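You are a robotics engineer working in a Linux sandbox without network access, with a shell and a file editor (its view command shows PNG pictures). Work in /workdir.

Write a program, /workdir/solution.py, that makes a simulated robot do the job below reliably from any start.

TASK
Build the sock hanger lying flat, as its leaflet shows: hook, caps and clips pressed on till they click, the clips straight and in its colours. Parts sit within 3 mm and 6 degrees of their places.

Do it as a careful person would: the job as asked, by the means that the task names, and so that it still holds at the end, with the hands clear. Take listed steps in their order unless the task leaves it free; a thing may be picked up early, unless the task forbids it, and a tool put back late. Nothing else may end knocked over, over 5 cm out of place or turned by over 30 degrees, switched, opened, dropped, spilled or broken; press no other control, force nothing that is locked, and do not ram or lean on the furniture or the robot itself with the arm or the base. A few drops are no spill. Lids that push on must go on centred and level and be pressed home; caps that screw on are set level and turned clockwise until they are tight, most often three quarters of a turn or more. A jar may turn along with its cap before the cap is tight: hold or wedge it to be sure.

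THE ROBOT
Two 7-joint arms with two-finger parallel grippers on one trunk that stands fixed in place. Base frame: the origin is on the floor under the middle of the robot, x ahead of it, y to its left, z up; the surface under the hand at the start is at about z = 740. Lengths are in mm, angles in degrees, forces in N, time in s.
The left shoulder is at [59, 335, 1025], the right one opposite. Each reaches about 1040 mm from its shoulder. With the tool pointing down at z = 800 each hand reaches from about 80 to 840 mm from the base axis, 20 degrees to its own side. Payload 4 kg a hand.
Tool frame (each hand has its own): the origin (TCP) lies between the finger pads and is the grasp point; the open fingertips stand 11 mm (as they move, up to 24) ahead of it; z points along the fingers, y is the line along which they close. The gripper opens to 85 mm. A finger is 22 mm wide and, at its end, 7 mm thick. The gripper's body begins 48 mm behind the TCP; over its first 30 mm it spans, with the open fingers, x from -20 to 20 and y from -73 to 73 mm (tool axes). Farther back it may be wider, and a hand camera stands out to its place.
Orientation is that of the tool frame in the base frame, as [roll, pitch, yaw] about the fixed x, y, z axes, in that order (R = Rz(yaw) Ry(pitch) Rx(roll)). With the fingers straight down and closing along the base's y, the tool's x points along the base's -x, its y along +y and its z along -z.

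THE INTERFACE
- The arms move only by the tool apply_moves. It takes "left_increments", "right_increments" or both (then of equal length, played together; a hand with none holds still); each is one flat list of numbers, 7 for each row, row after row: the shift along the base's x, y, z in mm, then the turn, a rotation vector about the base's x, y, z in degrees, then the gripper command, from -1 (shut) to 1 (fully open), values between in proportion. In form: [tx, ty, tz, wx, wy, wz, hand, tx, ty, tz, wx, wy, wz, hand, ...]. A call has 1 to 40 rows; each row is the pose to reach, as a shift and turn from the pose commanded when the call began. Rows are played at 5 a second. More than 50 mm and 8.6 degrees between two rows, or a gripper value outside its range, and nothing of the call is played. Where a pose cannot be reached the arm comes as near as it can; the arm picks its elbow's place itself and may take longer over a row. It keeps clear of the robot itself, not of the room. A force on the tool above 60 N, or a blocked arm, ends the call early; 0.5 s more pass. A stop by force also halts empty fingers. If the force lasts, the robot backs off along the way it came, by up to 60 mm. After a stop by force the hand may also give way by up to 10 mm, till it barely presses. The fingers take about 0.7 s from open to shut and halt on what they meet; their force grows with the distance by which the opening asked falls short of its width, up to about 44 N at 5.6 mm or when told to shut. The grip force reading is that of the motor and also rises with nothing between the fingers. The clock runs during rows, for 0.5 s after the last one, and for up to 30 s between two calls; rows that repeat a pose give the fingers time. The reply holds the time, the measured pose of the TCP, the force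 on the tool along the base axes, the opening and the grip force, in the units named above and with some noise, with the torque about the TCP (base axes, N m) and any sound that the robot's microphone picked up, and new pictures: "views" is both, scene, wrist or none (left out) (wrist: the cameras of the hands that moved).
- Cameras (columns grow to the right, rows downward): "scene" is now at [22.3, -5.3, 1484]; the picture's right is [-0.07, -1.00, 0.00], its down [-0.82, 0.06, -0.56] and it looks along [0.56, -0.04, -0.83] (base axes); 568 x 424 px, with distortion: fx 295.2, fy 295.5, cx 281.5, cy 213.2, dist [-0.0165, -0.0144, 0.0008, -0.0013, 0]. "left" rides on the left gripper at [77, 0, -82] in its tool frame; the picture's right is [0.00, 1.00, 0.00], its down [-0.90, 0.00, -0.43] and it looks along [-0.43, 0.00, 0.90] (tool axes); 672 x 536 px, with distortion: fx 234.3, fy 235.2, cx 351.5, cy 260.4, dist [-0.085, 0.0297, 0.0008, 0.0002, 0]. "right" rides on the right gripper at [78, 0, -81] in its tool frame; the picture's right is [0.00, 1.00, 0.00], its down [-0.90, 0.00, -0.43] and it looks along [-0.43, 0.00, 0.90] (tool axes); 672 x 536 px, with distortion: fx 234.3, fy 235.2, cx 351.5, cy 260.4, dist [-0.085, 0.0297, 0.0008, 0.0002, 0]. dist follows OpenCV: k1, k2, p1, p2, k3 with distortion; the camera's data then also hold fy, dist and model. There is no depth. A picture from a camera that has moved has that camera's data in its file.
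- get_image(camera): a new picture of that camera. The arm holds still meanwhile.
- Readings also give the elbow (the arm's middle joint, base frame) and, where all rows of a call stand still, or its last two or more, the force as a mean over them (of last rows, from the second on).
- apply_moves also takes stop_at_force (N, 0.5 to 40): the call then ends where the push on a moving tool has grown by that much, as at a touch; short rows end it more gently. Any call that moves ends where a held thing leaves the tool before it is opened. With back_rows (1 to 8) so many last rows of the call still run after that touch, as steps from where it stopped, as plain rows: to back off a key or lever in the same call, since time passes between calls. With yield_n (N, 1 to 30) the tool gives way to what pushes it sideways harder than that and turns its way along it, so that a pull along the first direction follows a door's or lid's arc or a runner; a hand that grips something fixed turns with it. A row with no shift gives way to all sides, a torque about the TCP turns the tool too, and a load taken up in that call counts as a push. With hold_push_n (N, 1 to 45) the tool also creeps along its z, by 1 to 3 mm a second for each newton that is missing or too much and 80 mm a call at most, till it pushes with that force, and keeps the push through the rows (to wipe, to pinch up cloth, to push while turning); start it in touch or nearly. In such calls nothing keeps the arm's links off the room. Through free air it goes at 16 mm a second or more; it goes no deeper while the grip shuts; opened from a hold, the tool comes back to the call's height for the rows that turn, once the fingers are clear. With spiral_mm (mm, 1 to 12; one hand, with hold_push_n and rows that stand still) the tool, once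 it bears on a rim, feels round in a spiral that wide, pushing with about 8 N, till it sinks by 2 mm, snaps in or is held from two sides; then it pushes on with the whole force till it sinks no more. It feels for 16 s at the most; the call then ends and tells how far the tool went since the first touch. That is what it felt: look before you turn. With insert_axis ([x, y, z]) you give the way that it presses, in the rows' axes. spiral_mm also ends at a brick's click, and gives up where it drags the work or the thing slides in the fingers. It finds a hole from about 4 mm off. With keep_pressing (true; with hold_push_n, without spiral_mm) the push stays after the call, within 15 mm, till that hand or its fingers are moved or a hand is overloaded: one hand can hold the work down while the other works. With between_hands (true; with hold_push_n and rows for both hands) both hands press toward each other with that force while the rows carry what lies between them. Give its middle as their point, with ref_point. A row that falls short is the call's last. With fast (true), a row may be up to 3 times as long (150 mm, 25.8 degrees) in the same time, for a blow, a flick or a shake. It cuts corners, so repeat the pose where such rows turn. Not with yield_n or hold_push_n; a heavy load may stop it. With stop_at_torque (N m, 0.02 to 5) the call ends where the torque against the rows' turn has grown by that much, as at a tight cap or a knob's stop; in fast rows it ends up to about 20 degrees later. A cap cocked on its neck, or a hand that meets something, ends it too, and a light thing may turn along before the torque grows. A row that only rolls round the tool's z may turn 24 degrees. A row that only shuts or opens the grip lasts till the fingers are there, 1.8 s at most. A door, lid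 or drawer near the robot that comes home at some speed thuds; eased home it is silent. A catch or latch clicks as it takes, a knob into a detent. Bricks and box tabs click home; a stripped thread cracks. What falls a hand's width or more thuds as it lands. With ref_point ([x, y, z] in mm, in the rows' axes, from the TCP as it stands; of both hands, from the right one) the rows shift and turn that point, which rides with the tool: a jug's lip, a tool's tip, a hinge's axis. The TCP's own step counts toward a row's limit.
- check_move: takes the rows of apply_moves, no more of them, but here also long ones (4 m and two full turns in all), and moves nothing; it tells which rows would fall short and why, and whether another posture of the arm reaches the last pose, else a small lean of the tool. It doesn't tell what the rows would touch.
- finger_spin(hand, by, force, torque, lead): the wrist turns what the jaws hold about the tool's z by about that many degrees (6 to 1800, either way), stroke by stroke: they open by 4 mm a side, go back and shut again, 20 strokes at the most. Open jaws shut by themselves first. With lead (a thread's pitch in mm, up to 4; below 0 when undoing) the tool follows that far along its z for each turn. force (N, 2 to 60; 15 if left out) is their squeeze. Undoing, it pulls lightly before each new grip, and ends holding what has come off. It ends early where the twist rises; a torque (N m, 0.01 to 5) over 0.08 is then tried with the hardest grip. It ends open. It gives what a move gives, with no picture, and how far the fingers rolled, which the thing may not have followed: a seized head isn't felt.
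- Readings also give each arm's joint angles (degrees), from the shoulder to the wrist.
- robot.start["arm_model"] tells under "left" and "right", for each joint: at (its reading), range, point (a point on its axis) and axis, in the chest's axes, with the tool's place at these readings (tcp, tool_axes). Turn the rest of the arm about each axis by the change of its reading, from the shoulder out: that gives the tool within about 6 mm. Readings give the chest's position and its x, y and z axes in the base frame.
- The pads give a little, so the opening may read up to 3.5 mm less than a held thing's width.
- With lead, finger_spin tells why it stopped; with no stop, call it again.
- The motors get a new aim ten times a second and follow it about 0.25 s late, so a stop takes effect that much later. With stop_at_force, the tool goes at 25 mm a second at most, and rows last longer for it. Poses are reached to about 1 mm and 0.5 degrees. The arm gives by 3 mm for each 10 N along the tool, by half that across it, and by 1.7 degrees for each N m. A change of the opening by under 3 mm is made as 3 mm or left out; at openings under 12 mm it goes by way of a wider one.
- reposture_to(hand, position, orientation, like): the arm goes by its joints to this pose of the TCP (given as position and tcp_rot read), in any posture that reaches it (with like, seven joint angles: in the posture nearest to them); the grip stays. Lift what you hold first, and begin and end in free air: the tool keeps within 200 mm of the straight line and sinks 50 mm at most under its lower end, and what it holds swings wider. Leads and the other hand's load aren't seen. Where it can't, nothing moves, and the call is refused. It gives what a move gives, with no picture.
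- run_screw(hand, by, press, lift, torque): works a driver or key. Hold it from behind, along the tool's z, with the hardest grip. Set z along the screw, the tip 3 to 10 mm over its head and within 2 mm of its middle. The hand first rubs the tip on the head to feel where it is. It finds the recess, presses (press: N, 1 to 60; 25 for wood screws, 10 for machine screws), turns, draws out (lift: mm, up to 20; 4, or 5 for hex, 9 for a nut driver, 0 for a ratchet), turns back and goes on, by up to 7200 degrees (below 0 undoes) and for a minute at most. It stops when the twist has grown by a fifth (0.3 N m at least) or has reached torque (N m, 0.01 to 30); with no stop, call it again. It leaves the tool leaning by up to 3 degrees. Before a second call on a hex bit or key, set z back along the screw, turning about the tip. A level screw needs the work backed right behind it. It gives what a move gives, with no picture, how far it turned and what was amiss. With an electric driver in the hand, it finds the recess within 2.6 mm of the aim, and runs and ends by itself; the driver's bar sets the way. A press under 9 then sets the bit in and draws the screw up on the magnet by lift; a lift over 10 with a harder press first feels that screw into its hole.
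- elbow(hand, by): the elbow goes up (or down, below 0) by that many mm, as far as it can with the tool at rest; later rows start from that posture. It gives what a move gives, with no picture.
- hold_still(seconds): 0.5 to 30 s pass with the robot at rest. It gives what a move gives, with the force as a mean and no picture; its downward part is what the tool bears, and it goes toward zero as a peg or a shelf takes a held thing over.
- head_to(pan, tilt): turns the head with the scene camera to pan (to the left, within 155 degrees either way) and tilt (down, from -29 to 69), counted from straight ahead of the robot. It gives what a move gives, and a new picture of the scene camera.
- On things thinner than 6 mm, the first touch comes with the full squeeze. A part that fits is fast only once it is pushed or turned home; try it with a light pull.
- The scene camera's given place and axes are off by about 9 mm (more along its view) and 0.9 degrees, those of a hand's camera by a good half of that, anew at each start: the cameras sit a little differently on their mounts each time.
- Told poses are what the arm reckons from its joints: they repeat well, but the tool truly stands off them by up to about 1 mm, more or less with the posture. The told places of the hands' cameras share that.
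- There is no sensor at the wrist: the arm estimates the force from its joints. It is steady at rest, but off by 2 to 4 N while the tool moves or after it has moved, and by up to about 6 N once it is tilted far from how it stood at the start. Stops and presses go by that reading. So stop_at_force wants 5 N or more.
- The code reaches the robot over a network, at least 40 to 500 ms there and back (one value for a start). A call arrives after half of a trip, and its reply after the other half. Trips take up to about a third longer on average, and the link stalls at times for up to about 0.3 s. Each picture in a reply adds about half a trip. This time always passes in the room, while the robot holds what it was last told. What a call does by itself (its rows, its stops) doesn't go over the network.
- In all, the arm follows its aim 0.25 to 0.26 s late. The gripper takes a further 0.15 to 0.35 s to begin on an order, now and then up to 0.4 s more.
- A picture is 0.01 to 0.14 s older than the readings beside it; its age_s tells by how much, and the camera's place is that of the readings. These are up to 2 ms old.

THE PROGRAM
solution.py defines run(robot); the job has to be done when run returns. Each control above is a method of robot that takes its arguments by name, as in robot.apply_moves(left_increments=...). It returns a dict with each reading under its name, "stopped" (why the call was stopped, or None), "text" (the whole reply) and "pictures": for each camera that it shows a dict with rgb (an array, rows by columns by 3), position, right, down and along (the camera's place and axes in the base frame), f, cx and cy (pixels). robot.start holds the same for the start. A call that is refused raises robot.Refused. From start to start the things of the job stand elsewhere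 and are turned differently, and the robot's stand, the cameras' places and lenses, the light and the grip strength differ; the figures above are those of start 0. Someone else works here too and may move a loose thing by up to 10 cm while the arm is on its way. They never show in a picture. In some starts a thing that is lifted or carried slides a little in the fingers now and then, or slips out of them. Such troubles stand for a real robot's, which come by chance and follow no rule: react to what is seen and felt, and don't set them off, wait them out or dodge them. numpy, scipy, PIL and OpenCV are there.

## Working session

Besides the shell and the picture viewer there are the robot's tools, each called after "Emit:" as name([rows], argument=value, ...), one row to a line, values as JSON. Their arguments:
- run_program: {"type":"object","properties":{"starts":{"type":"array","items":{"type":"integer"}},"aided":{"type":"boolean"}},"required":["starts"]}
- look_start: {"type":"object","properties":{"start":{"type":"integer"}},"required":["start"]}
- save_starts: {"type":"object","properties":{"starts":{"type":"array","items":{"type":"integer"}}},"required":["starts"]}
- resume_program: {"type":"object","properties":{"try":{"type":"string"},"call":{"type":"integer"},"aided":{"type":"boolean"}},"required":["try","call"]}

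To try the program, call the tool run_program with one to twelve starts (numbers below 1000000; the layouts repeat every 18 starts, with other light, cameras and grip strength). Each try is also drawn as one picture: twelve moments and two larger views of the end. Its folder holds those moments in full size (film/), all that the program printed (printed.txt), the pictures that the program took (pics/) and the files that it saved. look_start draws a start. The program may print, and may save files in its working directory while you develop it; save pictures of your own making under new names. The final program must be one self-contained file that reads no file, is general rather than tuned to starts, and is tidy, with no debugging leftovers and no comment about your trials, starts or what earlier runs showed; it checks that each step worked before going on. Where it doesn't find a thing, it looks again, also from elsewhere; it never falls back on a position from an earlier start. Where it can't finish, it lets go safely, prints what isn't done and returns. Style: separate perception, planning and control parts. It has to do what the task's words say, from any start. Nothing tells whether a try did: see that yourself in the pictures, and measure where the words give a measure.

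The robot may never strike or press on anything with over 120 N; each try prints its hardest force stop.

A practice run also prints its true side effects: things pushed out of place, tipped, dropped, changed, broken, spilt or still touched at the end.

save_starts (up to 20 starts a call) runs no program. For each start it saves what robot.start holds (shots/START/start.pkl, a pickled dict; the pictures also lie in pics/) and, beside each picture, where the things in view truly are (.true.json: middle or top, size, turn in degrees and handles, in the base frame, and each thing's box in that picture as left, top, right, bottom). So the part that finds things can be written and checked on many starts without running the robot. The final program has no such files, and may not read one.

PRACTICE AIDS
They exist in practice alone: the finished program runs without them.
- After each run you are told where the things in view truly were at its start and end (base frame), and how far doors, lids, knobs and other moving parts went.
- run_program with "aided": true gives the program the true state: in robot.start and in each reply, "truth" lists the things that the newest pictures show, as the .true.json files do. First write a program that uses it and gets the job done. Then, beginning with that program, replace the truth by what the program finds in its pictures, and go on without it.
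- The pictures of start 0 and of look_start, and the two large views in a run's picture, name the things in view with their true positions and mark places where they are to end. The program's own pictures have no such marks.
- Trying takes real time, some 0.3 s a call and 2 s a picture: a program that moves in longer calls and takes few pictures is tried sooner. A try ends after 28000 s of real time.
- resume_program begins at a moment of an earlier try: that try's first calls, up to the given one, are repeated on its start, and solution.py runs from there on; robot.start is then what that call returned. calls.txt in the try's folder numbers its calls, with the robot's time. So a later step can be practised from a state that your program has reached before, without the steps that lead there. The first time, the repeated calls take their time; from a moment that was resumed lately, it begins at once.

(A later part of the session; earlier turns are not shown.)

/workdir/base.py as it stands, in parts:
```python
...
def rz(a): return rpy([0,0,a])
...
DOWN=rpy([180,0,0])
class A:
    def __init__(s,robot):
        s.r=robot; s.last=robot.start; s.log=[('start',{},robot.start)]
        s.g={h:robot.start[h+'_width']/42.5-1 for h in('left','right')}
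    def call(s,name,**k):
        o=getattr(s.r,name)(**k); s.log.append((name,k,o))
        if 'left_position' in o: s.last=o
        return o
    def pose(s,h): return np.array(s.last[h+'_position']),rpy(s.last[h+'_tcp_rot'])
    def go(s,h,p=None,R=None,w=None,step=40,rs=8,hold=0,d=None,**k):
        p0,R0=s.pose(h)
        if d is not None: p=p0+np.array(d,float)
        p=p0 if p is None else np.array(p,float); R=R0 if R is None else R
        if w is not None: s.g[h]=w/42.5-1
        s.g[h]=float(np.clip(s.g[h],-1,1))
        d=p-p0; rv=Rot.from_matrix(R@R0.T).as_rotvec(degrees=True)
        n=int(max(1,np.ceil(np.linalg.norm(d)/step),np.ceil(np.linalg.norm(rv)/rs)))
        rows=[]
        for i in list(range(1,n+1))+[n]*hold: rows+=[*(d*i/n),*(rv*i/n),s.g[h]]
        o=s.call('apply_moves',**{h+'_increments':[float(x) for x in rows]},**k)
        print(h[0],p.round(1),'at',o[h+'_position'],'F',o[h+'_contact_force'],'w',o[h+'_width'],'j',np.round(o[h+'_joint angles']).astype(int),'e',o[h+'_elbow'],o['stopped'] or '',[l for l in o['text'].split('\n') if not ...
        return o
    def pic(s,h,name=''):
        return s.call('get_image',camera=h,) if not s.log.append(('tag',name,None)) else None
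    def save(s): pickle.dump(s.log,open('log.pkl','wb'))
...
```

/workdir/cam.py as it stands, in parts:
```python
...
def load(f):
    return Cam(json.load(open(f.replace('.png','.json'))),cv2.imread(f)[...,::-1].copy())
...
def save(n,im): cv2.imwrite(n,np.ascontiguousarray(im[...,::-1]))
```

```bash
cd /workdir; cut -c1-150 runs/005_start0/printed.txt | head -72 | sed 's/  */ /g'; python3 -c "
from cam import *
L=pickle.load(open('runs/005_start0/log.pkl','rb'))
ims=[list(o['pictures'].values())[0]['rgb'] for n,k,o in L if n=='get_image']
ims=[cv2.resize(i,None,fx=.4,fy=.4,interpolation=cv2.INTER_AREA) for i in ims[:12]+ims[20:32]]
save('v/a.png',np.vstack([np.hstack(ims[i:i+6]) for i in range(0,24,6)]))
"
```

```text
left hand would fall short: row 1, 2 (row 1: joint 4 at its end (1 is at the shoulder); short by 57.0 mm and 0.0 degrees; no clear posture reaches the
l [ 450. 330. 1000.] at [449.9, 330.1, 1000.2] F [0.1, 0.4, 0.0] w 85.2 j [-18 16 -22 99 6 67 84] e [163.0, 369.0, 1430.9] 
l [ 449.9 330.1 1000.2] at [449.9, 330.4, 999.9] F [-0.1, 0.4, 0.0] w 85.2 j [-6 14 -7 99 2 67 -2] e [161.1, 345.0, 1433.0] 
r [ 450. -330. 1000.] at [449.6, -330.6, 999.3] F [-1.1, 1.0, 1.1] w 85.2 j [-18 16 -22 99 6 67 84] e [164.0, -368.8, 1431.0] 
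r [ 449.6 -330.6 999.3] at [449.5, -330.1, 1000.0] F [-3.0, 0.4, -0.5] w 85.2 j [-5 14 -6 99 2 67 -2] e [163.1, -344.8, 1433.0] 
l [600. 285. 850.] at [600.1, 284.5, 851.2] F [-2.3, 1.2, 0.1] w 85.2 j [ 2 42 -5 82 4 56 -8] e [342.1, 327.0, 1336.9] 
l [740. 235. 850.] at [739.6, 235.0, 849.7] F [-1.3, 1.1, 0.7] w 85.2 j [ 7 64 -4 35 4 81 -9] e [435.9, 290.1, 1208.8] 
l [650. -15. 850.] at [650.6, -14.6, 849.9] F [-0.3, 0.9, 1.4] w 85.2 j [ 29 63 -3 37 2 80 -31] e [390.1, 150.0, 1215.0] 
l [ 500. -165. 850.] at [499.6, -164.9, 848.4] F [-0.7, 2.0, 2.0] w 85.2 j [ 48 58 -2 48 2 73 -49] e [305.9, 68.9, 1245.1] 
l [ 350. -115. 850.] at [350.1, -115.4, 851.4] F [0.0, 1.6, 2.2] w 85.2 j [ 54 41 -4 84 3 55 -59] e [226.0, 108.8, 1342.2] 
l [350. 85. 850.] at [350.2, 84.7, 850.0] F [-0.1, 0.2, 1.0] w 85.2 j [ 36 26 -5 115 3 39 -43] e [211.0, 226.1, 1404.0] 
l [330. 285. 850.] at [329.4, 285.2, 849.9] F [1.6, -1.8, 1.2] w 85.2 j [ 6 16 -4 134 1 30 -11] e [172.9, 324.1, 1429.9] 
l [400. 415. 850.] at [400.9, 415.0, 849.5] F [-0.8, -0.1, -1.4] w 85.2 j [-15 23 -1 120 1 36 13] e [217.9, 377.0, 1412.2] 
l [600. 435. 850.] at [600.3, 434.5, 849.8] F [-1.0, 1.8, -1.1] w 85.2 j [-11 43 0 80 1 57 10] e [342.1, 390.1, 1330.8] 
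l [600. 285. 850.] at [599.5, 285.4, 850.2] F [-0.7, 1.6, 2.1] w 85.2 j [ 4 42 0 82 0 56 -4] e [342.0, 313.1, 1336.9] 
l [500. 85. 850.] at [499.3, 85.4, 850.3] F [0.3, 1.9, -0.2] w 85.2 j [ 30 38 0 92 0 50 -29] e [285.9, 208.0, 1357.9] 
l [499.3 85.4 850.3] at [500.3, 85.1, 850.5] F [-1.4, 0.9, 2.7] w 85.2 j [ 39 38 16 92 -13 51 -78] e [265.8, 171.0, 1355.1] 
l [500.3 85.1 850.5] at [499.6, 85.0, 850.2] F [-1.5, -0.9, 1.8] w 85.2 j [ 49 41 32 92 -25 55 -128] e [248.0, 126.8, 1342.0] 
l [499.6 85. 850.2] at [500.5, 85.4, 849.9] F [0.2, 1.1, 0.7] w 85.2 j [ 39 38 16 91 -13 52 -78] e [267.1, 169.0, 1354.0] 
l [500.5 85.4 849.9] at [499.7, 85.5, 849.1] F [-1.7, 0.5, 1.3] w 85.2 j [ 29 38 0 91 0 51 -29] e [289.0, 208.0, 1356.1] 
l [499.7 85.5 849.1] at [499.3, 85.5, 849.5] F [-0.5, 1.8, 2.5] w 85.2 j [ 19 39 -16 91 13 52 21] e [312.0, 247.9, 1352.0] 
l [499.3 85.5 849.5] at [499.3, 85.4, 849.6] F [0.1, 0.2, -1.0] w 85.2 j [ 10 42 -31 90 26 55 70] e [336.9, 286.1, 1338.1] 
l [499.3 85.4 849.6] at [499.5, 85.6, 849.6] F [-1.2, 0.3, 0.6] w 85.2 j [ 19 39 -16 91 12 52 21] e [312.0, 248.9, 1352.1] 
l [499.5 85.6 849.6] at [499.2, 85.2, 849.5] F [1.4, 2.3, 0.6] w 85.2 j [ 29 38 0 91 0 51 -29] e [288.8, 209.1, 1356.9] 
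l [460. -15. 859.] at [461.4, -14.0, 859.3] F [-1.2, -0.7, 0.4] w 85.2 j [ 41 40 1 85 0 55 -40] e [265.9, 157.0, 1348.0] 
l [460. -15. 959.] at [459.0, -15.7, 958.3] F [-1.1, -0.4, 1.8] w 85.2 j [ 41 34 1 76 0 70 -40] e [239.1, 180.9, 1375.0] 
l [500. -55. 909.] at [500.7, -55.4, 909.1] F [-2.0, 0.3, 1.6] w 85.2 j [ 52 45 22 67 -16 71 -120] e [249.0, 101.0, 1323.0] 
l [528.3 -43.3 909. ] at [527.9, -43.4, 910.2] F [-1.3, 0.8, 0.3] w 85.2 j [ 53 48 32 64 -24 75 -158] e [252.9, 83.1, 1305.0] 
l [480. -49.6 859. ] at [479.6, -49.7, 859.7] F [-0.4, 1.0, -0.6] w 85.2 j [ 49 44 14 76 -11 61 -94] e [257.2, 109.2, 1323.9] 
l [465.4 5. 909. ] at [466.0, 5.1, 908.9] F [0.5, 1.1, 0.4] w 85.2 j [ 33 36 -10 83 6 62 -14] e [269.0, 201.9, 1367.0] 
l [500. 25. 909.] at [499.4, 25.1, 907.9] F [-1.2, 1.3, -0.4] w 85.2 j [ 21 40 -24 79 17 64 42] e [311.0, 239.2, 1350.1] 
l [460. -78.4 894.9] at [460.1, -77.7, 895.6] F [-1.4, 1.6, 2.0] w 85.2 j [ 55 59 5 42 11 98 -52] e [273.0, 37.0, 1239.1] 
l [460. 48.4 894.9] at [460.5, 47.9, 894.6] F [-0.6, -0.7, 1.6] w 85.2 j [ 3 32 -26 104 -16 37 -12] e [279.0, 326.1, 1384.1] 
l [411.1 -15. 886.3] at [411.1, -15.1, 886.3] F [0.1, 2.8, 1.8] w 85.2 j [ 62 28 11 106 20 35 -68] e [158.1, 157.0, 1396.1] 
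l [527.1 -15. 911.9] at [526.6, -15.4, 912.4] F [-0.9, -0.4, 2.4] w 85.2 j [ 28 64 -9 30 -6 107 -34] e [395.9, 159.0, 1211.0] 
l [460. -15. 809.] at [459.7, -14.5, 808.8] F [-0.2, -0.8, 1.0] w 85.2 j [ 38 44 -4 87 3 48 -44] e [293.1, 152.1, 1326.0] 
l [500. 100. 900.] at [500.7, 98.7, 898.6] F [-0.2, 1.6, 2.1] w 85.2 j [ 25 34 -4 88 3 58 -30] e [274.0, 237.1, 1374.9] 
l [500.7 98.7 898.6] at [500.8, 99.8, 898.8] F [-1.4, 0.7, 2.9] w 85.2 j [ 25 34 -4 89 3 58 -30] e [273.9, 238.1, 1375.0] 
l [500.8 99.8 898.8] at [500.7, 99.7, 900.0] F [-1.7, 2.0, 0.7] w 60.4 j [ 25 34 -4 89 3 58 -30] e [273.2, 238.0, 1376.1] 
l [500.7 99.7 900. ] at [500.7, 99.7, 900.0] F [-1.6, 2.0, 0.9] w 40.5 j [ 25 34 -4 89 3 58 -30] e [273.2, 238.0, 1376.1] 
l [500.7 99.7 900. ] at [500.7, 99.7, 900.0] F [-1.6, 2.1, 0.9] w 30.4 j [ 25 34 -4 89 3 58 -30] e [273.2, 238.0, 1376.1] 
l [500.7 99.7 900. ] at [500.7, 99.7, 900.0] F [-1.6, 2.0, 0.9] w 22.4 j [ 25 34 -4 89 3 58 -30] e [273.2, 238.0, 1376.1] 
l [500.7 99.7 900. ] at [500.7, 99.7, 900.0] F [-1.7, 2.1, 0.9] w 16.3 j [ 25 34 -4 89 3 58 -30] e [273.2, 238.0, 1376.1] 
l [500.7 99.7 900. ] at [500.9, 99.7, 899.0] F [-1.2, 0.6, 1.2] w 10.4 j [ 25 34 -4 89 3 58 -30] e [273.9, 238.0, 1375.0] 
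l [500.9 99.7 899. ] at [500.9, 99.7, 899.0] F [-1.1, 0.5, 1.2] w 0.0 j [ 25 34 -4 89 3 58 -30] e [273.9, 238.0, 1375.0] 
l [570. 200. 790.] at [570.0, 200.1, 790.6] F [-0.8, -1.6, 1.3] w 0.0 j [ 12 46 -4 89 4 46 -17] e [356.0, 273.0, 1319.1] 
l [570. 200.1 760.6] at [569.8, 200.4, 773.1] F [-1.6, 0.5, 1.9] w 0.0 j [ 12 47 -4 89 4 43 -17] e [364.1, 270.0, 1309.9] stopped in row 12 (le
[-1.3, 0.5, 1.7]
l [569.9 200.4 774.1] at [569.6, 200.5, 774.1] F [-1.1, -0.2, 0.5] w 0.0 j [ 12 47 -4 89 4 44 -17] e [363.0, 271.0, 1310.9] 
l [569.6 200.5 775.1] at [569.8, 200.4, 775.2] F [0.0, -0.6, 2.3] w 0.0 j [ 12 47 -4 89 4 44 -17] e [362.2, 271.1, 1311.1] 
l [569.8 200.4 776.2] at [569.7, 200.6, 776.1] F [1.1, 0.4, 0.0] w 0.0 j [ 12 47 -4 89 4 44 -17] e [361.9, 271.1, 1312.1] 
l [569.7 200.6 816.1] at [569.2, 200.6, 816.0] F [-0.1, 3.0, -0.2] w 0.0 j [ 12 43 -4 88 4 49 -17] e [343.0, 276.0, 1332.0] 
l [569.5 200.6 816. ] at [569.3, 200.6, 815.5] F [-1.7, 2.8, 0.9] w 0.0 j [ 12 43 -4 88 4 49 -17] e [342.9, 275.9, 1331.0] 
l [569.6 200.6 815.5] at [569.4, 200.6, 815.6] F [-2.6, 2.2, 1.5] w 0.0 j [ 12 43 -4 88 4 49 -17] e [342.9, 275.9, 1331.0] 
l [569.1 200.6 815.6] at [569.8, 200.6, 815.7] F [-1.4, 2.3, 2.5] w 0.0 j [ 12 43 -4 88 4 49 -17] e [343.9, 276.0, 1330.9] 
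l [569.8 201.1 815.7] at [569.9, 200.6, 815.7] F [-1.3, 2.3, 2.4] w 0.0 j [ 12 43 -4 88 4 49 -17] e [343.0, 275.9, 1331.1] 
l [569.9 200.1 815.7] at [569.9, 200.6, 815.7] F [-1.3, 2.4, 2.4] w 0.0 j [ 12 43 -4 88 4 49 -17] e [343.9, 275.9, 1330.8] 
l [569.9 200.6 816.2] at [569.8, 200.3, 816.6] F [-0.8, 0.1, 2.5] w 0.0 j [ 12 43 -4 88 4 49 -17] e [342.9, 276.1, 1330.7] 
l [569.8 200.3 816.1] at [569.9, 200.7, 815.8] F [-2.2, 0.1, 1.3] w 0.0 j [ 12 43 -4 88 4 49 -17] e [344.0, 276.1, 1330.8] 
l [570.9 201.7 815.8] at [570.4, 201.2, 815.8] F [-1.4, 0.6, 1.4] w 0.0 j [ 12 43 -4 88 4 49 -17] e [344.0, 276.1, 1330.8] 
l [569.4 200.2 815.8] at [569.2, 199.6, 815.8] F [0.1, 0.9, 0.6] w 0.0 j [ 12 43 -4 88 4 49 -17] e [343.2, 274.9, 1331.2] 
l [ 450. 330. 1000.] at [450.4, 331.1, 1000.2] F [-1.9, -0.2, -1.0] w 85.2 j [-3 14 -4 99 1 67 -1] e [160.9, 340.9, 1433.1] 
r [ 600. -315. 850.] at [599.7, -314.6, 849.6] F [-1.9, -0.4, 1.5] w 85.2 j [-1 42 -5 82 4 56 -5] e [342.1, -342.1, 1336.9] 
r [ 740. -265. 850.] at [740.4, -265.4, 850.3] F [-1.9, 0.1, 1.3] w 85.2 j [ 4 63 -4 37 3 80 -6] e [435.1, -307.0, 1213.9] 
r [650. -15. 850.] at [650.2, -15.4, 849.9] F [-0.9, -0.8, 0.1] w 85.2 j [ 27 60 -2 44 2 76 -29] e [386.0, -167.9, 1235.9] 
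r [500. 135. 850.] at [500.2, 135.2, 850.1] F [-1.0, 0.1, -0.4] w 85.2 j [ 46 55 -2 55 2 70 -47] e [303.9, -86.9, 1266.9] 
r [350. 85. 850.] at [348.9, 84.8, 850.1] F [0.6, 1.0, -1.3] w 85.2 j [ 54 38 -2 91 2 51 -56] e [218.1, -124.9, 1355.9] 
r [ 350. -115. 850.] at [350.1, -114.7, 850.2] F [0.9, 3.5, -0.2] w 85.2 j [ 34 24 -3 119 2 37 -38] e [205.1, -239.0, 1409.0] 
r [ 330. -315. 850.] at [329.4, -315.0, 850.1] F [1.1, 1.5, 0.5] w 85.2 j [ 2 15 -1 134 0 30 -3] e [172.1, -330.9, 1430.0] 
r [ 400. -445. 850.] at [400.8, -445.2, 849.9] F [-2.2, 1.5, -0.8] w 85.2 j [-18 24 1 119 0 37 19] e [220.9, -387.0, 1409.9] 
r [ 600. -465. 850.] at [600.6, -464.6, 849.7] F [-3.9, 1.1, 1.5] w 85.2 j [-13 44 2 78 -1 58 15] e [343.2, -403.0, 1327.9] 
r [ 600. -315. 850.] at [599.3, -314.5, 850.3] F [-1.0, 0.1, 0.3] w 85.2 j [ 3 42 2 83 -2 55 -1] e [340.0, -322.1, 1339.0] 
```

View /workdir/v/a.png

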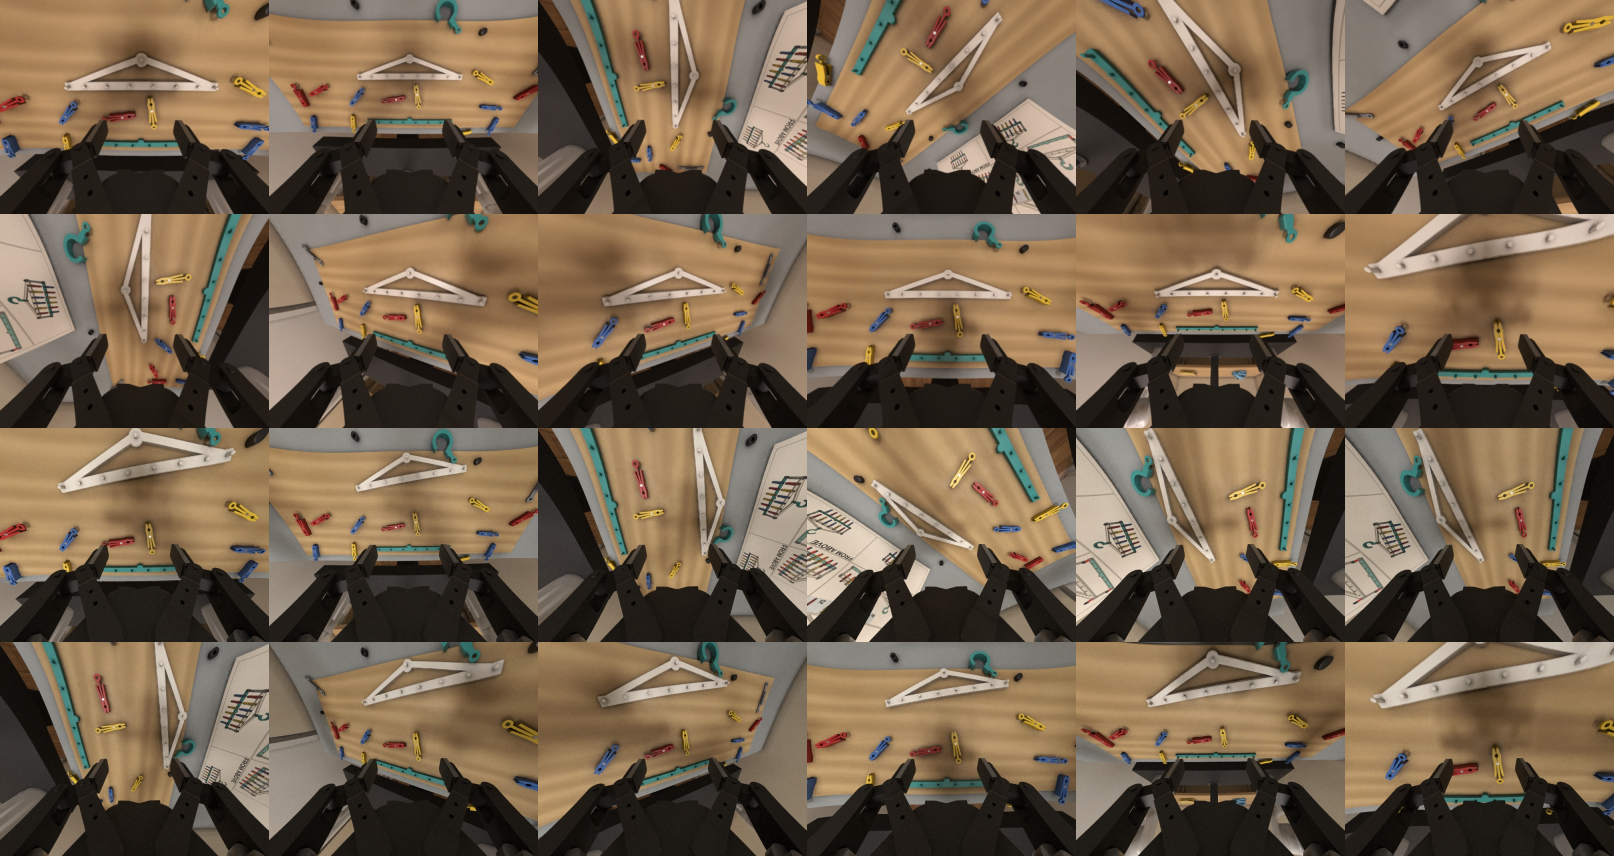

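```bash
cd /workdir; python3 - <<'E'
s=open('base.py').read()
s=s.replace("class A:","LOG=open('log.txt','w')\ndef P(*a): print(*a,file=LOG,flush=True)\nclass A:")
i=s.index("        print(h[0]"); j=s.index("        return o\n    def pic")
s=s[:i]+"""        ex=[l[:150] for l in o['text'].split('\\n') if not l.startswith(('left','right','chest','head','t:','stopped in'))]
        P(h[0],p.round(1),'at',o[h+'_position'],'F',o[h+'_contact_force'],'T',o[h+'_wrist_torque'],'w',o[h+'_width'],(o['stopped'] or '')[:60],ex or '')
"""+s[j:]
s+='''
def truth(a,h,name,near):
    o=a.pic(h)
    ts=[t for t in o['truth'] if name in t['name']]
    t=min(ts,key=lambda t:np.hypot(t['centre'][0]-near[0],t['centre'][1]-near[1]))
    P('truth',t['name'],t['centre'],t['yaw'],t['tilt'])
    return np.array(t['centre']),t['yaw']
def u(a): return np.array([np.cos(np.radians(a)),np.sin(np.radians(a)),0])
def home(a):
    for h,s in (('left',1),('right',-1)):
        a.go(h,[450,s*330,1000],rz(s*-90)@DOWN); a.go(h,R=DOWN)
'''
open('base.py','w').write(s)
E
cat base.py > solution.py; cat >> solution.py <<'E'
def main(a):
    home(a); h='left'
    a.go(h,[460,-15,809],DOWN); a.go(h,[450,-15,900])
    for name,near,off,slot,mode in (('red',[416,39],8,120,0),('blue',[425,160],-12,72,1)):
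        c,yaw=truth(a,h,name,near); d=yaw+90
        p=c+u(d)*off; R=rz(d)@DOWN
        a.go(h,[p[0],p[1],830],R,w=36)
        c,yaw=truth(a,h,name,near); d=yaw+90
        p=c+u(d)*off; R=rz(d)@DOWN
        a.go(h,[p[0],p[1],800],R,w=36)
        a.go(h,[p[0],p[1],774.5],R,step=10); a.pic(h)
        a.go(h,w=0); a.pic(h); 
        a.go(h,[p[0],p[1],830],R); a.pic(h)
        a.go(h,[500,50,860],DOWN)
        c,yaw=truth(a,h,'frame',[515,-15]); d=yaw+90; R=rz(d)@DOWN
        pin=c-u(d)*25.5+u(d+90)*slot
        p=pin-u(d)*(33.5-off)
        a.go(h,[p[0],p[1],800],R); a.pic(h)
        for dx,dy in ([(0,4),(0,3),(0,2),(0,1),(0,0),(1,0),(-1,0),(0,-1)] if mode==0 else [(3,0),(2,0),(1,0),(0,0),(-1,0),(0,1),(0,-1)]):
            P('off',dx,dy)
            q=p+u(d)*dx+u(d+90)*dy
            a.go(h,[q[0],q[1],786],R,step=5)
            o=a.go(h,[q[0],q[1],774],R,step=1,stop_at_force=6); a.pic(h)
            if o[h+'_position'][2]<777: break
        for i in range(8):
            a.go(h,d=[0,0,-1.5],hold=2)
            if a.last[h+'_contact_force'][2]>35: break
        a.pic(h)
        a.go(h,d=[0,0,4],hold=2); a.pic(h)
        a.go(h,w=34); a.go(h,d=[0,0,40]); a.pic(h)
        truth(a,h,name,pin)
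        a.go(h,[450,50,900])
E
```

```text
(no output)
```

Emit:
run_program(starts=[0], aided=true)

```text
start 0: the program ran to its end; ended at 123 s after 111 calls; force stops 0; side effects: none; picture: runs/006_start0/film.png
truly, at the start (base frame, mm): white hanger frame middle [515.0, -15.0, 760.0], turned -90.0 degrees; teal hanger bar middle [329.0, -15.0, 760.0], turned -90.0 degrees; grey hanger link middle [610.0, 408.0, 755.0], turned -35.0 degrees; grey hanger link middle [555.0, -405.0, 755.0], turned -90.0 degrees; teal hanger hook middle [631.0, -113.0, 756.0], turned -53.0 degrees; black press cap middle [505.0, 447.0, 746.0], turned 147.0 degrees; black press cap middle [661.0, 118.0, 746.0], turned -161.0 degrees; black press cap middle [606.0, -205.0, 755.0], turned 31.0 degrees; black press cap middle [738.0, -378.0, 746.0], turned 84.0 degrees; red hanger clip middle [416.0, 39.0, 756.0], turned 10.0 degrees; yellow hanger clip middle [262.0, -233.0, 749.0], turned -78.0 degrees; blue hanger clip middle [425.0, 160.0, 756.0], turned -135.0 degrees; blue hanger clip middle [387.0, -307.0, 756.0], turned 175.0 degrees; yellow hanger clip middle [490.0, -242.0, 756.0], turned -25.0 degrees; red hanger clip middle [430.0, 360.0, 756.0], turned -90.0 degrees; blue hanger clip middle [301.0, -347.0, 756.0], turned 85.0 degrees
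truly, at the end (base frame, mm): white hanger frame middle [517.0, -15.0, 760.0], turned -90.0 degrees; teal hanger bar middle [330.0, -15.0, 760.0], turned -90.0 degrees; grey hanger link middle [610.0, 408.0, 755.0], turned -35.0 degrees; grey hanger link middle [555.0, -405.0, 755.0], turned -90.0 degrees; teal hanger hook middle [631.0, -113.0, 756.0], turned -53.0 degrees; black press cap middle [505.0, 447.0, 746.0], turned 147.0 degrees; black press cap middle [606.0, -205.0, 755.0], turned 31.0 degrees; red hanger clip middle [457.0, 103.0, 760.0], turned -90.0 degrees; yellow hanger clip middle [262.0, -233.0, 749.0], turned -78.0 degrees; blue hanger clip middle [458.0, 54.0, 756.0], turned -90.0 degrees; blue hanger clip middle [387.0, -307.0, 756.0], turned 175.0 degrees; yellow hanger clip middle [490.0, -242.0, 756.0], turned -25.0 degrees; red hanger clip middle [430.0, 360.0, 756.0], turned -90.0 degrees; blue hanger clip middle [301.0, -347.0, 756.0], turned 85.0 degrees; red hanger clip middle [449.0, 286.0, 756.0], turned -157.0 degrees; yellow hanger clip middle [425.0, -40.0, 756.0], turned 100.0 degrees
```

```bash
cd /workdir; cat $(ls -d runs/* | tail -1)/log.txt | sed 's/  */ /g' | tail -n +5
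```

```text
l [460. -15. 809.] at [460.4, -14.2, 809.9] F [-2.6, 1.0, -0.5] T [-0.15, -0.24, 0.2] w 85.2 
l [450. -15. 900.] at [449.8, -15.7, 899.3] F [-1.3, 1.2, -0.6] T [-0.08, -0.16, 0.23] w 85.2 
truth red hanger clip [416.0, 39.0, 756.0] 10.0 0
l [414.6 46.9 830. ] at [414.7, 46.4, 829.1] F [0.0, 1.2, 1.4] T [0.01, 0.01, 0.18] w 36.0 
truth red hanger clip [416.0, 39.0, 756.0] 10.0 0
l [414.6 46.9 800. ] at [414.2, 47.4, 800.6] F [-0.9, 2.2, 0.3] T [-0.3, -0.1, 0.07] w 36.0 
l [414.6 46.9 774.5] at [414.2, 47.5, 774.5] F [-1.7, 2.0, 1.7] T [-0.3, -0.2, 0.16] w 36.0 
l [414.2 47.5 774.5] at [414.5, 47.5, 774.9] F [-1.7, 1.7, 1.7] T [-0.29, -0.19, 0.14] w 18.4 
l [414.6 46.9 830. ] at [414.3, 46.6, 829.1] F [-1.0, -0.4, 0.6] T [0.06, -0.25, 0.1] w 18.4 
l [500. 50. 860.] at [499.8, 49.7, 859.3] F [-0.8, 0.5, -0.2] T [0.24, -0.06, 0.3] w 18.4 
truth white hanger frame [515.0, -15.0, 760.0] -90.0 0
l [464. 105. 800.] at [464.3, 105.5, 801.5] F [-0.6, 0.7, 0.7] T [-0.07, 0.07, 0.35] w 18.4 
off 0 4
l [464. 109. 786.] at [464.6, 108.3, 785.2] F [-0.7, 0.8, 1.1] T [-0.24, -0.19, 0.32] w 18.4 
l [464. 109. 774.] at [464.2, 108.4, 783.2] F [-1.4, 1.6, 2.5] T [-0.05, -0.28, 0.27] w 18.4 stopped in row 7 (left hand): the force on the tool changed 
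off 0 3
l [464. 108. 786.] at [464.3, 108.6, 785.7] F [-2.1, -0.7, 0.6] T [0.28, -0.38, 0.24] w 18.4 
l [464. 108. 774.] at [464.4, 108.4, 783.0] F [-1.2, 0.2, 0.2] T [0.22, -0.22, 0.2] w 18.4 stopped in row 7 (left hand): the force on the tool changed 
off 0 2
l [464. 107. 786.] at [463.4, 106.9, 785.8] F [-0.7, -0.7, -0.9] T [0.19, 0.11, 0.11] w 18.4 
l [464. 107. 774.] at [463.6, 106.7, 783.3] F [-1.9, 1.1, 2.4] T [0.0, -0.1, 0.2] w 18.4 stopped in row 6 (left hand): the force on the tool changed 
off 0 1
l [464. 106. 786.] at [464.1, 106.7, 785.4] F [-1.1, -0.2, 1.4] T [0.08, 0.0, 0.07] w 18.4 
l [464. 106. 774.] at [464.2, 106.2, 783.3] F [-2.6, 0.9, 2.3] T [-0.17, -0.5, 0.17] w 18.4 stopped in row 7 (left hand): the force on the tool changed 
off 0 0
l [464. 105. 786.] at [464.3, 104.4, 785.8] F [-2.3, 2.1, 2.1] T [-0.24, -0.25, 0.35] w 18.4 
l [464. 105. 774.] at [463.8, 104.4, 783.1] F [-2.0, 2.4, 0.4] T [-0.39, -0.34, 0.25] w 18.4 stopped in row 8 (left hand): the force on the tool changed 
off 1 0
l [465. 105. 786.] at [465.4, 105.4, 785.8] F [-0.3, -1.2, 1.0] T [0.26, -0.09, 0.25] w 18.4 
l [465. 105. 774.] at [465.1, 105.2, 783.0] F [-0.6, 0.4, 4.5] T [0.12, 0.17, 0.29] w 18.4 stopped in row 5 (left hand): the force on the tool changed 
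off -1 0
l [463. 105. 786.] at [462.8, 105.0, 786.5] F [-0.3, 1.5, 1.5] T [-0.07, -0.14, 0.26] w 18.4 
l [463. 105. 774.] at [463.4, 105.4, 783.2] F [-1.2, 1.9, 2.7] T [-0.3, -0.28, 0.1] w 18.4 stopped in row 8 (left hand): the force on the tool changed 
off 0 -1
l [464. 104. 786.] at [463.8, 103.7, 785.5] F [0.4, 1.0, 0.4] T [-0.18, 0.1, 0.24] w 18.4 
l [464. 104. 774.] at [464.1, 103.4, 782.8] F [-0.8, 0.7, 0.9] T [-0.17, -0.19, 0.19] w 18.4 stopped in row 7 (left hand): the force on the tool changed 
l [464.1 103.4 781.3] at [464.1, 103.3, 783.0] F [0.0, 1.8, 3.9] T [-0.33, -0.07, 0.19] w 18.4 
l [464.1 103.3 781.5] at [464.1, 103.3, 782.9] F [-1.0, 2.6, 7.4] T [-0.35, -0.14, 0.19] w 18.4 
l [464.1 103.3 781.4] at [464.2, 103.2, 782.8] F [-1.8, 3.0, 9.3] T [-0.33, -0.18, 0.21] w 18.4 
l [464.2 103.2 781.3] at [464.5, 103.0, 782.7] F [-2.9, 3.5, 12.7] T [-0.34, -0.25, 0.31] w 18.4 
l [464.5 103. 781.2] at [464.6, 103.0, 782.6] F [-3.7, 2.1, 14.3] T [-0.25, -0.4, 0.23] w 18.4 
l [464.6 103. 781.1] at [464.8, 103.0, 782.4] F [-4.9, 2.7, 17.9] T [-0.26, -0.48, 0.24] w 18.4 
l [464.8 103. 780.9] at [465.0, 102.9, 782.2] F [-5.2, 2.8, 19.6] T [-0.26, -0.49, 0.24] w 18.4 
l [465. 102.9 780.7] at [465.5, 102.7, 781.6] F [-4.5, 2.8, 20.9] T [-0.26, -0.56, 0.24] w 18.4 
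l [465.5 102.7 785.6] at [465.7, 102.6, 781.7] F [-1.7, 2.5, 13.7] T [-0.27, -0.38, 0.21] w 18.4 
l [465.7 102.6 781.7] at [465.7, 102.6, 781.7] F [-0.9, 0.8, 1.0] T [-0.13, -0.2, 0.13] w 33.7 
l [465.7 102.6 821.7] at [464.1, 103.9, 815.1] F [-0.8, -1.1, 0.3] T [0.17, -0.3, 0.17] w 33.7 
truth red hanger clip [457.0, 103.0, 760.0] -90.0 6
l [450. 50. 900.] at [449.1, 49.3, 900.2] F [-0.2, -0.6, 1.2] T [0.13, -0.13, 0.0] w 33.7 
truth blue hanger clip [425.0, 160.0, 756.0] -135.0 0
l [416.5 168.5 830. ] at [416.3, 168.2, 829.6] F [-0.2, 1.4, -0.9] T [-0.07, 0.02, 0.05] w 36.7 
truth blue hanger clip [425.0, 160.0, 756.0] -135.0 0
l [416.5 168.5 800. ] at [417.2, 169.0, 799.5] F [-1.4, 1.3, -0.3] T [-0.14, -0.37, 0.19] w 36.7 
l [416.5 168.5 774.5] at [415.9, 168.9, 774.7] F [-1.5, 0.7, 0.7] T [-0.04, -0.08, 0.27] w 36.7 
l [415.9 168.9 774.7] at [416.8, 168.9, 775.1] F [-0.8, 1.1, 2.7] T [0.05, -0.09, 0.14] w 17.2 
l [416.5 168.5 830. ] at [417.2, 168.4, 830.2] F [-2.0, 1.4, 1.6] T [0.0, -0.32, 0.01] w 17.2 
l [500. 50. 860.] at [498.8, 50.3, 858.5] F [-1.0, 0.3, -0.6] T [0.12, -0.13, -0.02] w 17.2 
truth white hanger frame [517.0, -16.0, 760.0] -90.0 0
l [446. 56. 800.] at [446.8, 55.4, 801.1] F [-0.4, -1.4, 2.8] T [0.35, -0.27, 0.11] w 17.2 
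off 3 0
l [449. 56. 786.] at [448.7, 56.4, 785.6] F [-1.9, -0.6, 0.3] T [0.2, -0.22, 0.23] w 17.2 
l [449. 56. 774.] at [449.0, 55.8, 783.2] F [-2.2, 0.4, 1.6] T [0.07, -0.34, 0.4] w 17.2 stopped in row 8 (left hand): the force on the tool changed 
off 2 0
l [448. 56. 786.] at [448.1, 56.8, 785.3] F [-1.2, 1.7, 1.3] T [-0.04, -0.14, 0.17] w 17.2 
l [448. 56. 774.] at [448.1, 55.9, 782.9] F [-2.2, 0.6, 1.8] T [-0.17, -0.21, 0.15] w 17.2 stopped in row 7 (left hand): the force on the tool changed 
off 1 0
l [447. 56. 786.] at [446.4, 56.2, 785.3] F [-0.9, 0.1, 0.9] T [0.01, -0.05, 0.44] w 17.2 
l [447. 56. 774.] at [446.4, 56.4, 783.3] F [0.5, 0.6, 3.8] T [0.14, 0.16, 0.19] w 17.2 stopped in row 6 (left hand): the force on the tool changed 
off 0 0
l [446. 56. 786.] at [446.4, 56.7, 785.2] F [-1.8, 1.1, 2.4] T [0.01, -0.22, 0.04] w 17.2 
l [446. 56. 774.] at [446.1, 56.1, 781.1] F [-3.0, 1.2, 1.4] T [-0.01, -0.3, 0.25] w 17.2 stopped in row 12 (left hand): the force on the tool changed 
off -1 0
l [445. 56. 786.] at [444.5, 56.4, 786.2] F [-1.9, 1.1, 1.8] T [-0.02, -0.29, 0.0] w 17.2 
l [445. 56. 774.] at [446.1, 55.9, 781.2] F [-1.1, 0.9, 1.1] T [-0.1, -0.23, 0.31] w 17.2 stopped in row 10 (left hand): the force on the tool changed 
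off 0 1
l [446. 57. 786.] at [445.3, 56.9, 785.7] F [-0.6, -0.4, 0.2] T [0.05, -0.18, 0.34] w 17.2 
l [446. 57. 774.] at [445.4, 57.4, 780.9] F [0.3, 0.2, 3.1] T [0.03, 0.15, 0.03] w 17.2 stopped in row 8 (left hand): the force on the tool changed 
off 0 -1
l [446. 55. 786.] at [446.3, 54.1, 785.9] F [0.1, 0.3, 0.7] T [0.06, 0.0, 0.19] w 17.2 
l [446. 55. 774.] at [445.9, 55.4, 781.0] F [-1.2, 0.2, 3.3] T [0.08, 0.0, 0.17] w 17.2 stopped in row 8 (left hand): the force on the tool changed 
l [445.9 55.4 779.5] at [445.9, 54.3, 780.6] F [-0.9, 1.1, 1.3] T [-0.05, -0.07, 0.24] w 17.2 
l [445.9 54.3 779.1] at [445.9, 54.4, 779.6] F [-0.9, 0.8, 4.9] T [-0.27, -0.3, 0.15] w 17.2 
l [445.9 54.4 778.1] at [446.1, 54.7, 777.0] F [-0.8, -0.7, 2.0] T [0.09, -0.04, 0.07] w 17.2 
l [446.1 54.7 775.5] at [446.0, 54.5, 776.9] F [-1.3, -0.3, 4.8] T [0.11, 0.06, 0.07] w 17.2 
l [446. 54.5 775.4] at [446.1, 54.4, 776.7] F [-1.4, -0.1, 6.8] T [0.14, 0.14, 0.05] w 17.2 
l [446.1 54.4 775.2] at [446.2, 54.2, 776.0] F [-1.3, -0.8, 6.7] T [0.23, 0.13, 0.05] w 17.2 
l [446.2 54.2 774.5] at [446.1, 54.2, 775.2] F [-1.1, -0.4, 11.7] T [0.1, 0.19, 0.14] w 17.2 
l [446.1 54.2 773.7] at [446.1, 54.1, 775.2] F [-2.0, -0.1, 14.4] T [0.15, 0.15, 0.15] w 17.2 
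l [446.1 54.1 779.2] at [446.1, 54.2, 775.2] F [-0.1, -1.4, 6.4] T [0.05, 0.06, 0.14] w 17.2 
l [446.1 54.2 775.2] at [445.9, 54.2, 775.2] F [-1.8, 0.0, 2.5] T [-0.01, -0.21, 0.09] w 34.3 
l [445.9 54.2 815.2] at [445.2, 55.2, 813.3] F [-0.3, 1.0, -0.3] T [-0.05, -0.04, 0.11] w 34.3 
truth blue hanger clip [458.0, 54.0, 756.0] -90.0 0
l [450. 50. 900.] at [450.3, 49.7, 899.9] F [-0.3, 1.1, 1.1] T [-0.15, -0.03, -0.02] w 34.3 
```

```bash
cd /workdir; python3 -c "
from cam import *
L=pickle.load(open('runs/006_start0/log.pkl','rb'))
ks=set()
for n,k,o in L:
    if o: ks|=set(o)
print(ks)
print([l for n,k,o in L if o for l in o['text'].split('\n') if 'click' in l or 'sound' in l or 'heard' in l])
ims=[list(o['pictures'].values())[0]['rgb'] for n,k,o in L if n=='get_image']
print(len(ims))
sel=[2,3,6,11,14,15,17,22,25,29,32,34]
ims=[cv2.resize(ims[i][150:370,240:460],None,fx=1.8,fy=1.8,interpolation=cv2.INTER_CUBIC) for i in sel]
save('v/a.png',np.vstack([np.hstack(ims[i:i+4]) for i in range(0,12,4)]))
"
```

```text
{'stopped', 'right_elbow', 'chest axes', 'right_contact_force', 'left_joint angles', 'right_width', 'truth', 'stopped in row 8 (left hand)', 'stopped in row 12 (left hand)', 'stopped in row 5 (left hand)', 'left_grasp_force', 'right_wrist_torque', 'left_mean force', 'left_elbow', 'right_position', 'stopped in row 10 (left hand)', 'right_joint angles', 'left_position', 'right_tcp_rot', 'head pan, tilt', 'pictures', 't', 'right_mean force', 'text', 'arm_model', 'taken', 'right_grasp_force', 'left_contact_force', 'left_wrist_torque', 'left_width', 'chest position', 'stopped in row 7 (left hand)', 'left_tcp_rot', 'stopped in row 6 (left hand)', "left joints allow a turn about the tool's z of", "right joints allow a turn about the tool's z of"}
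[]
37
```

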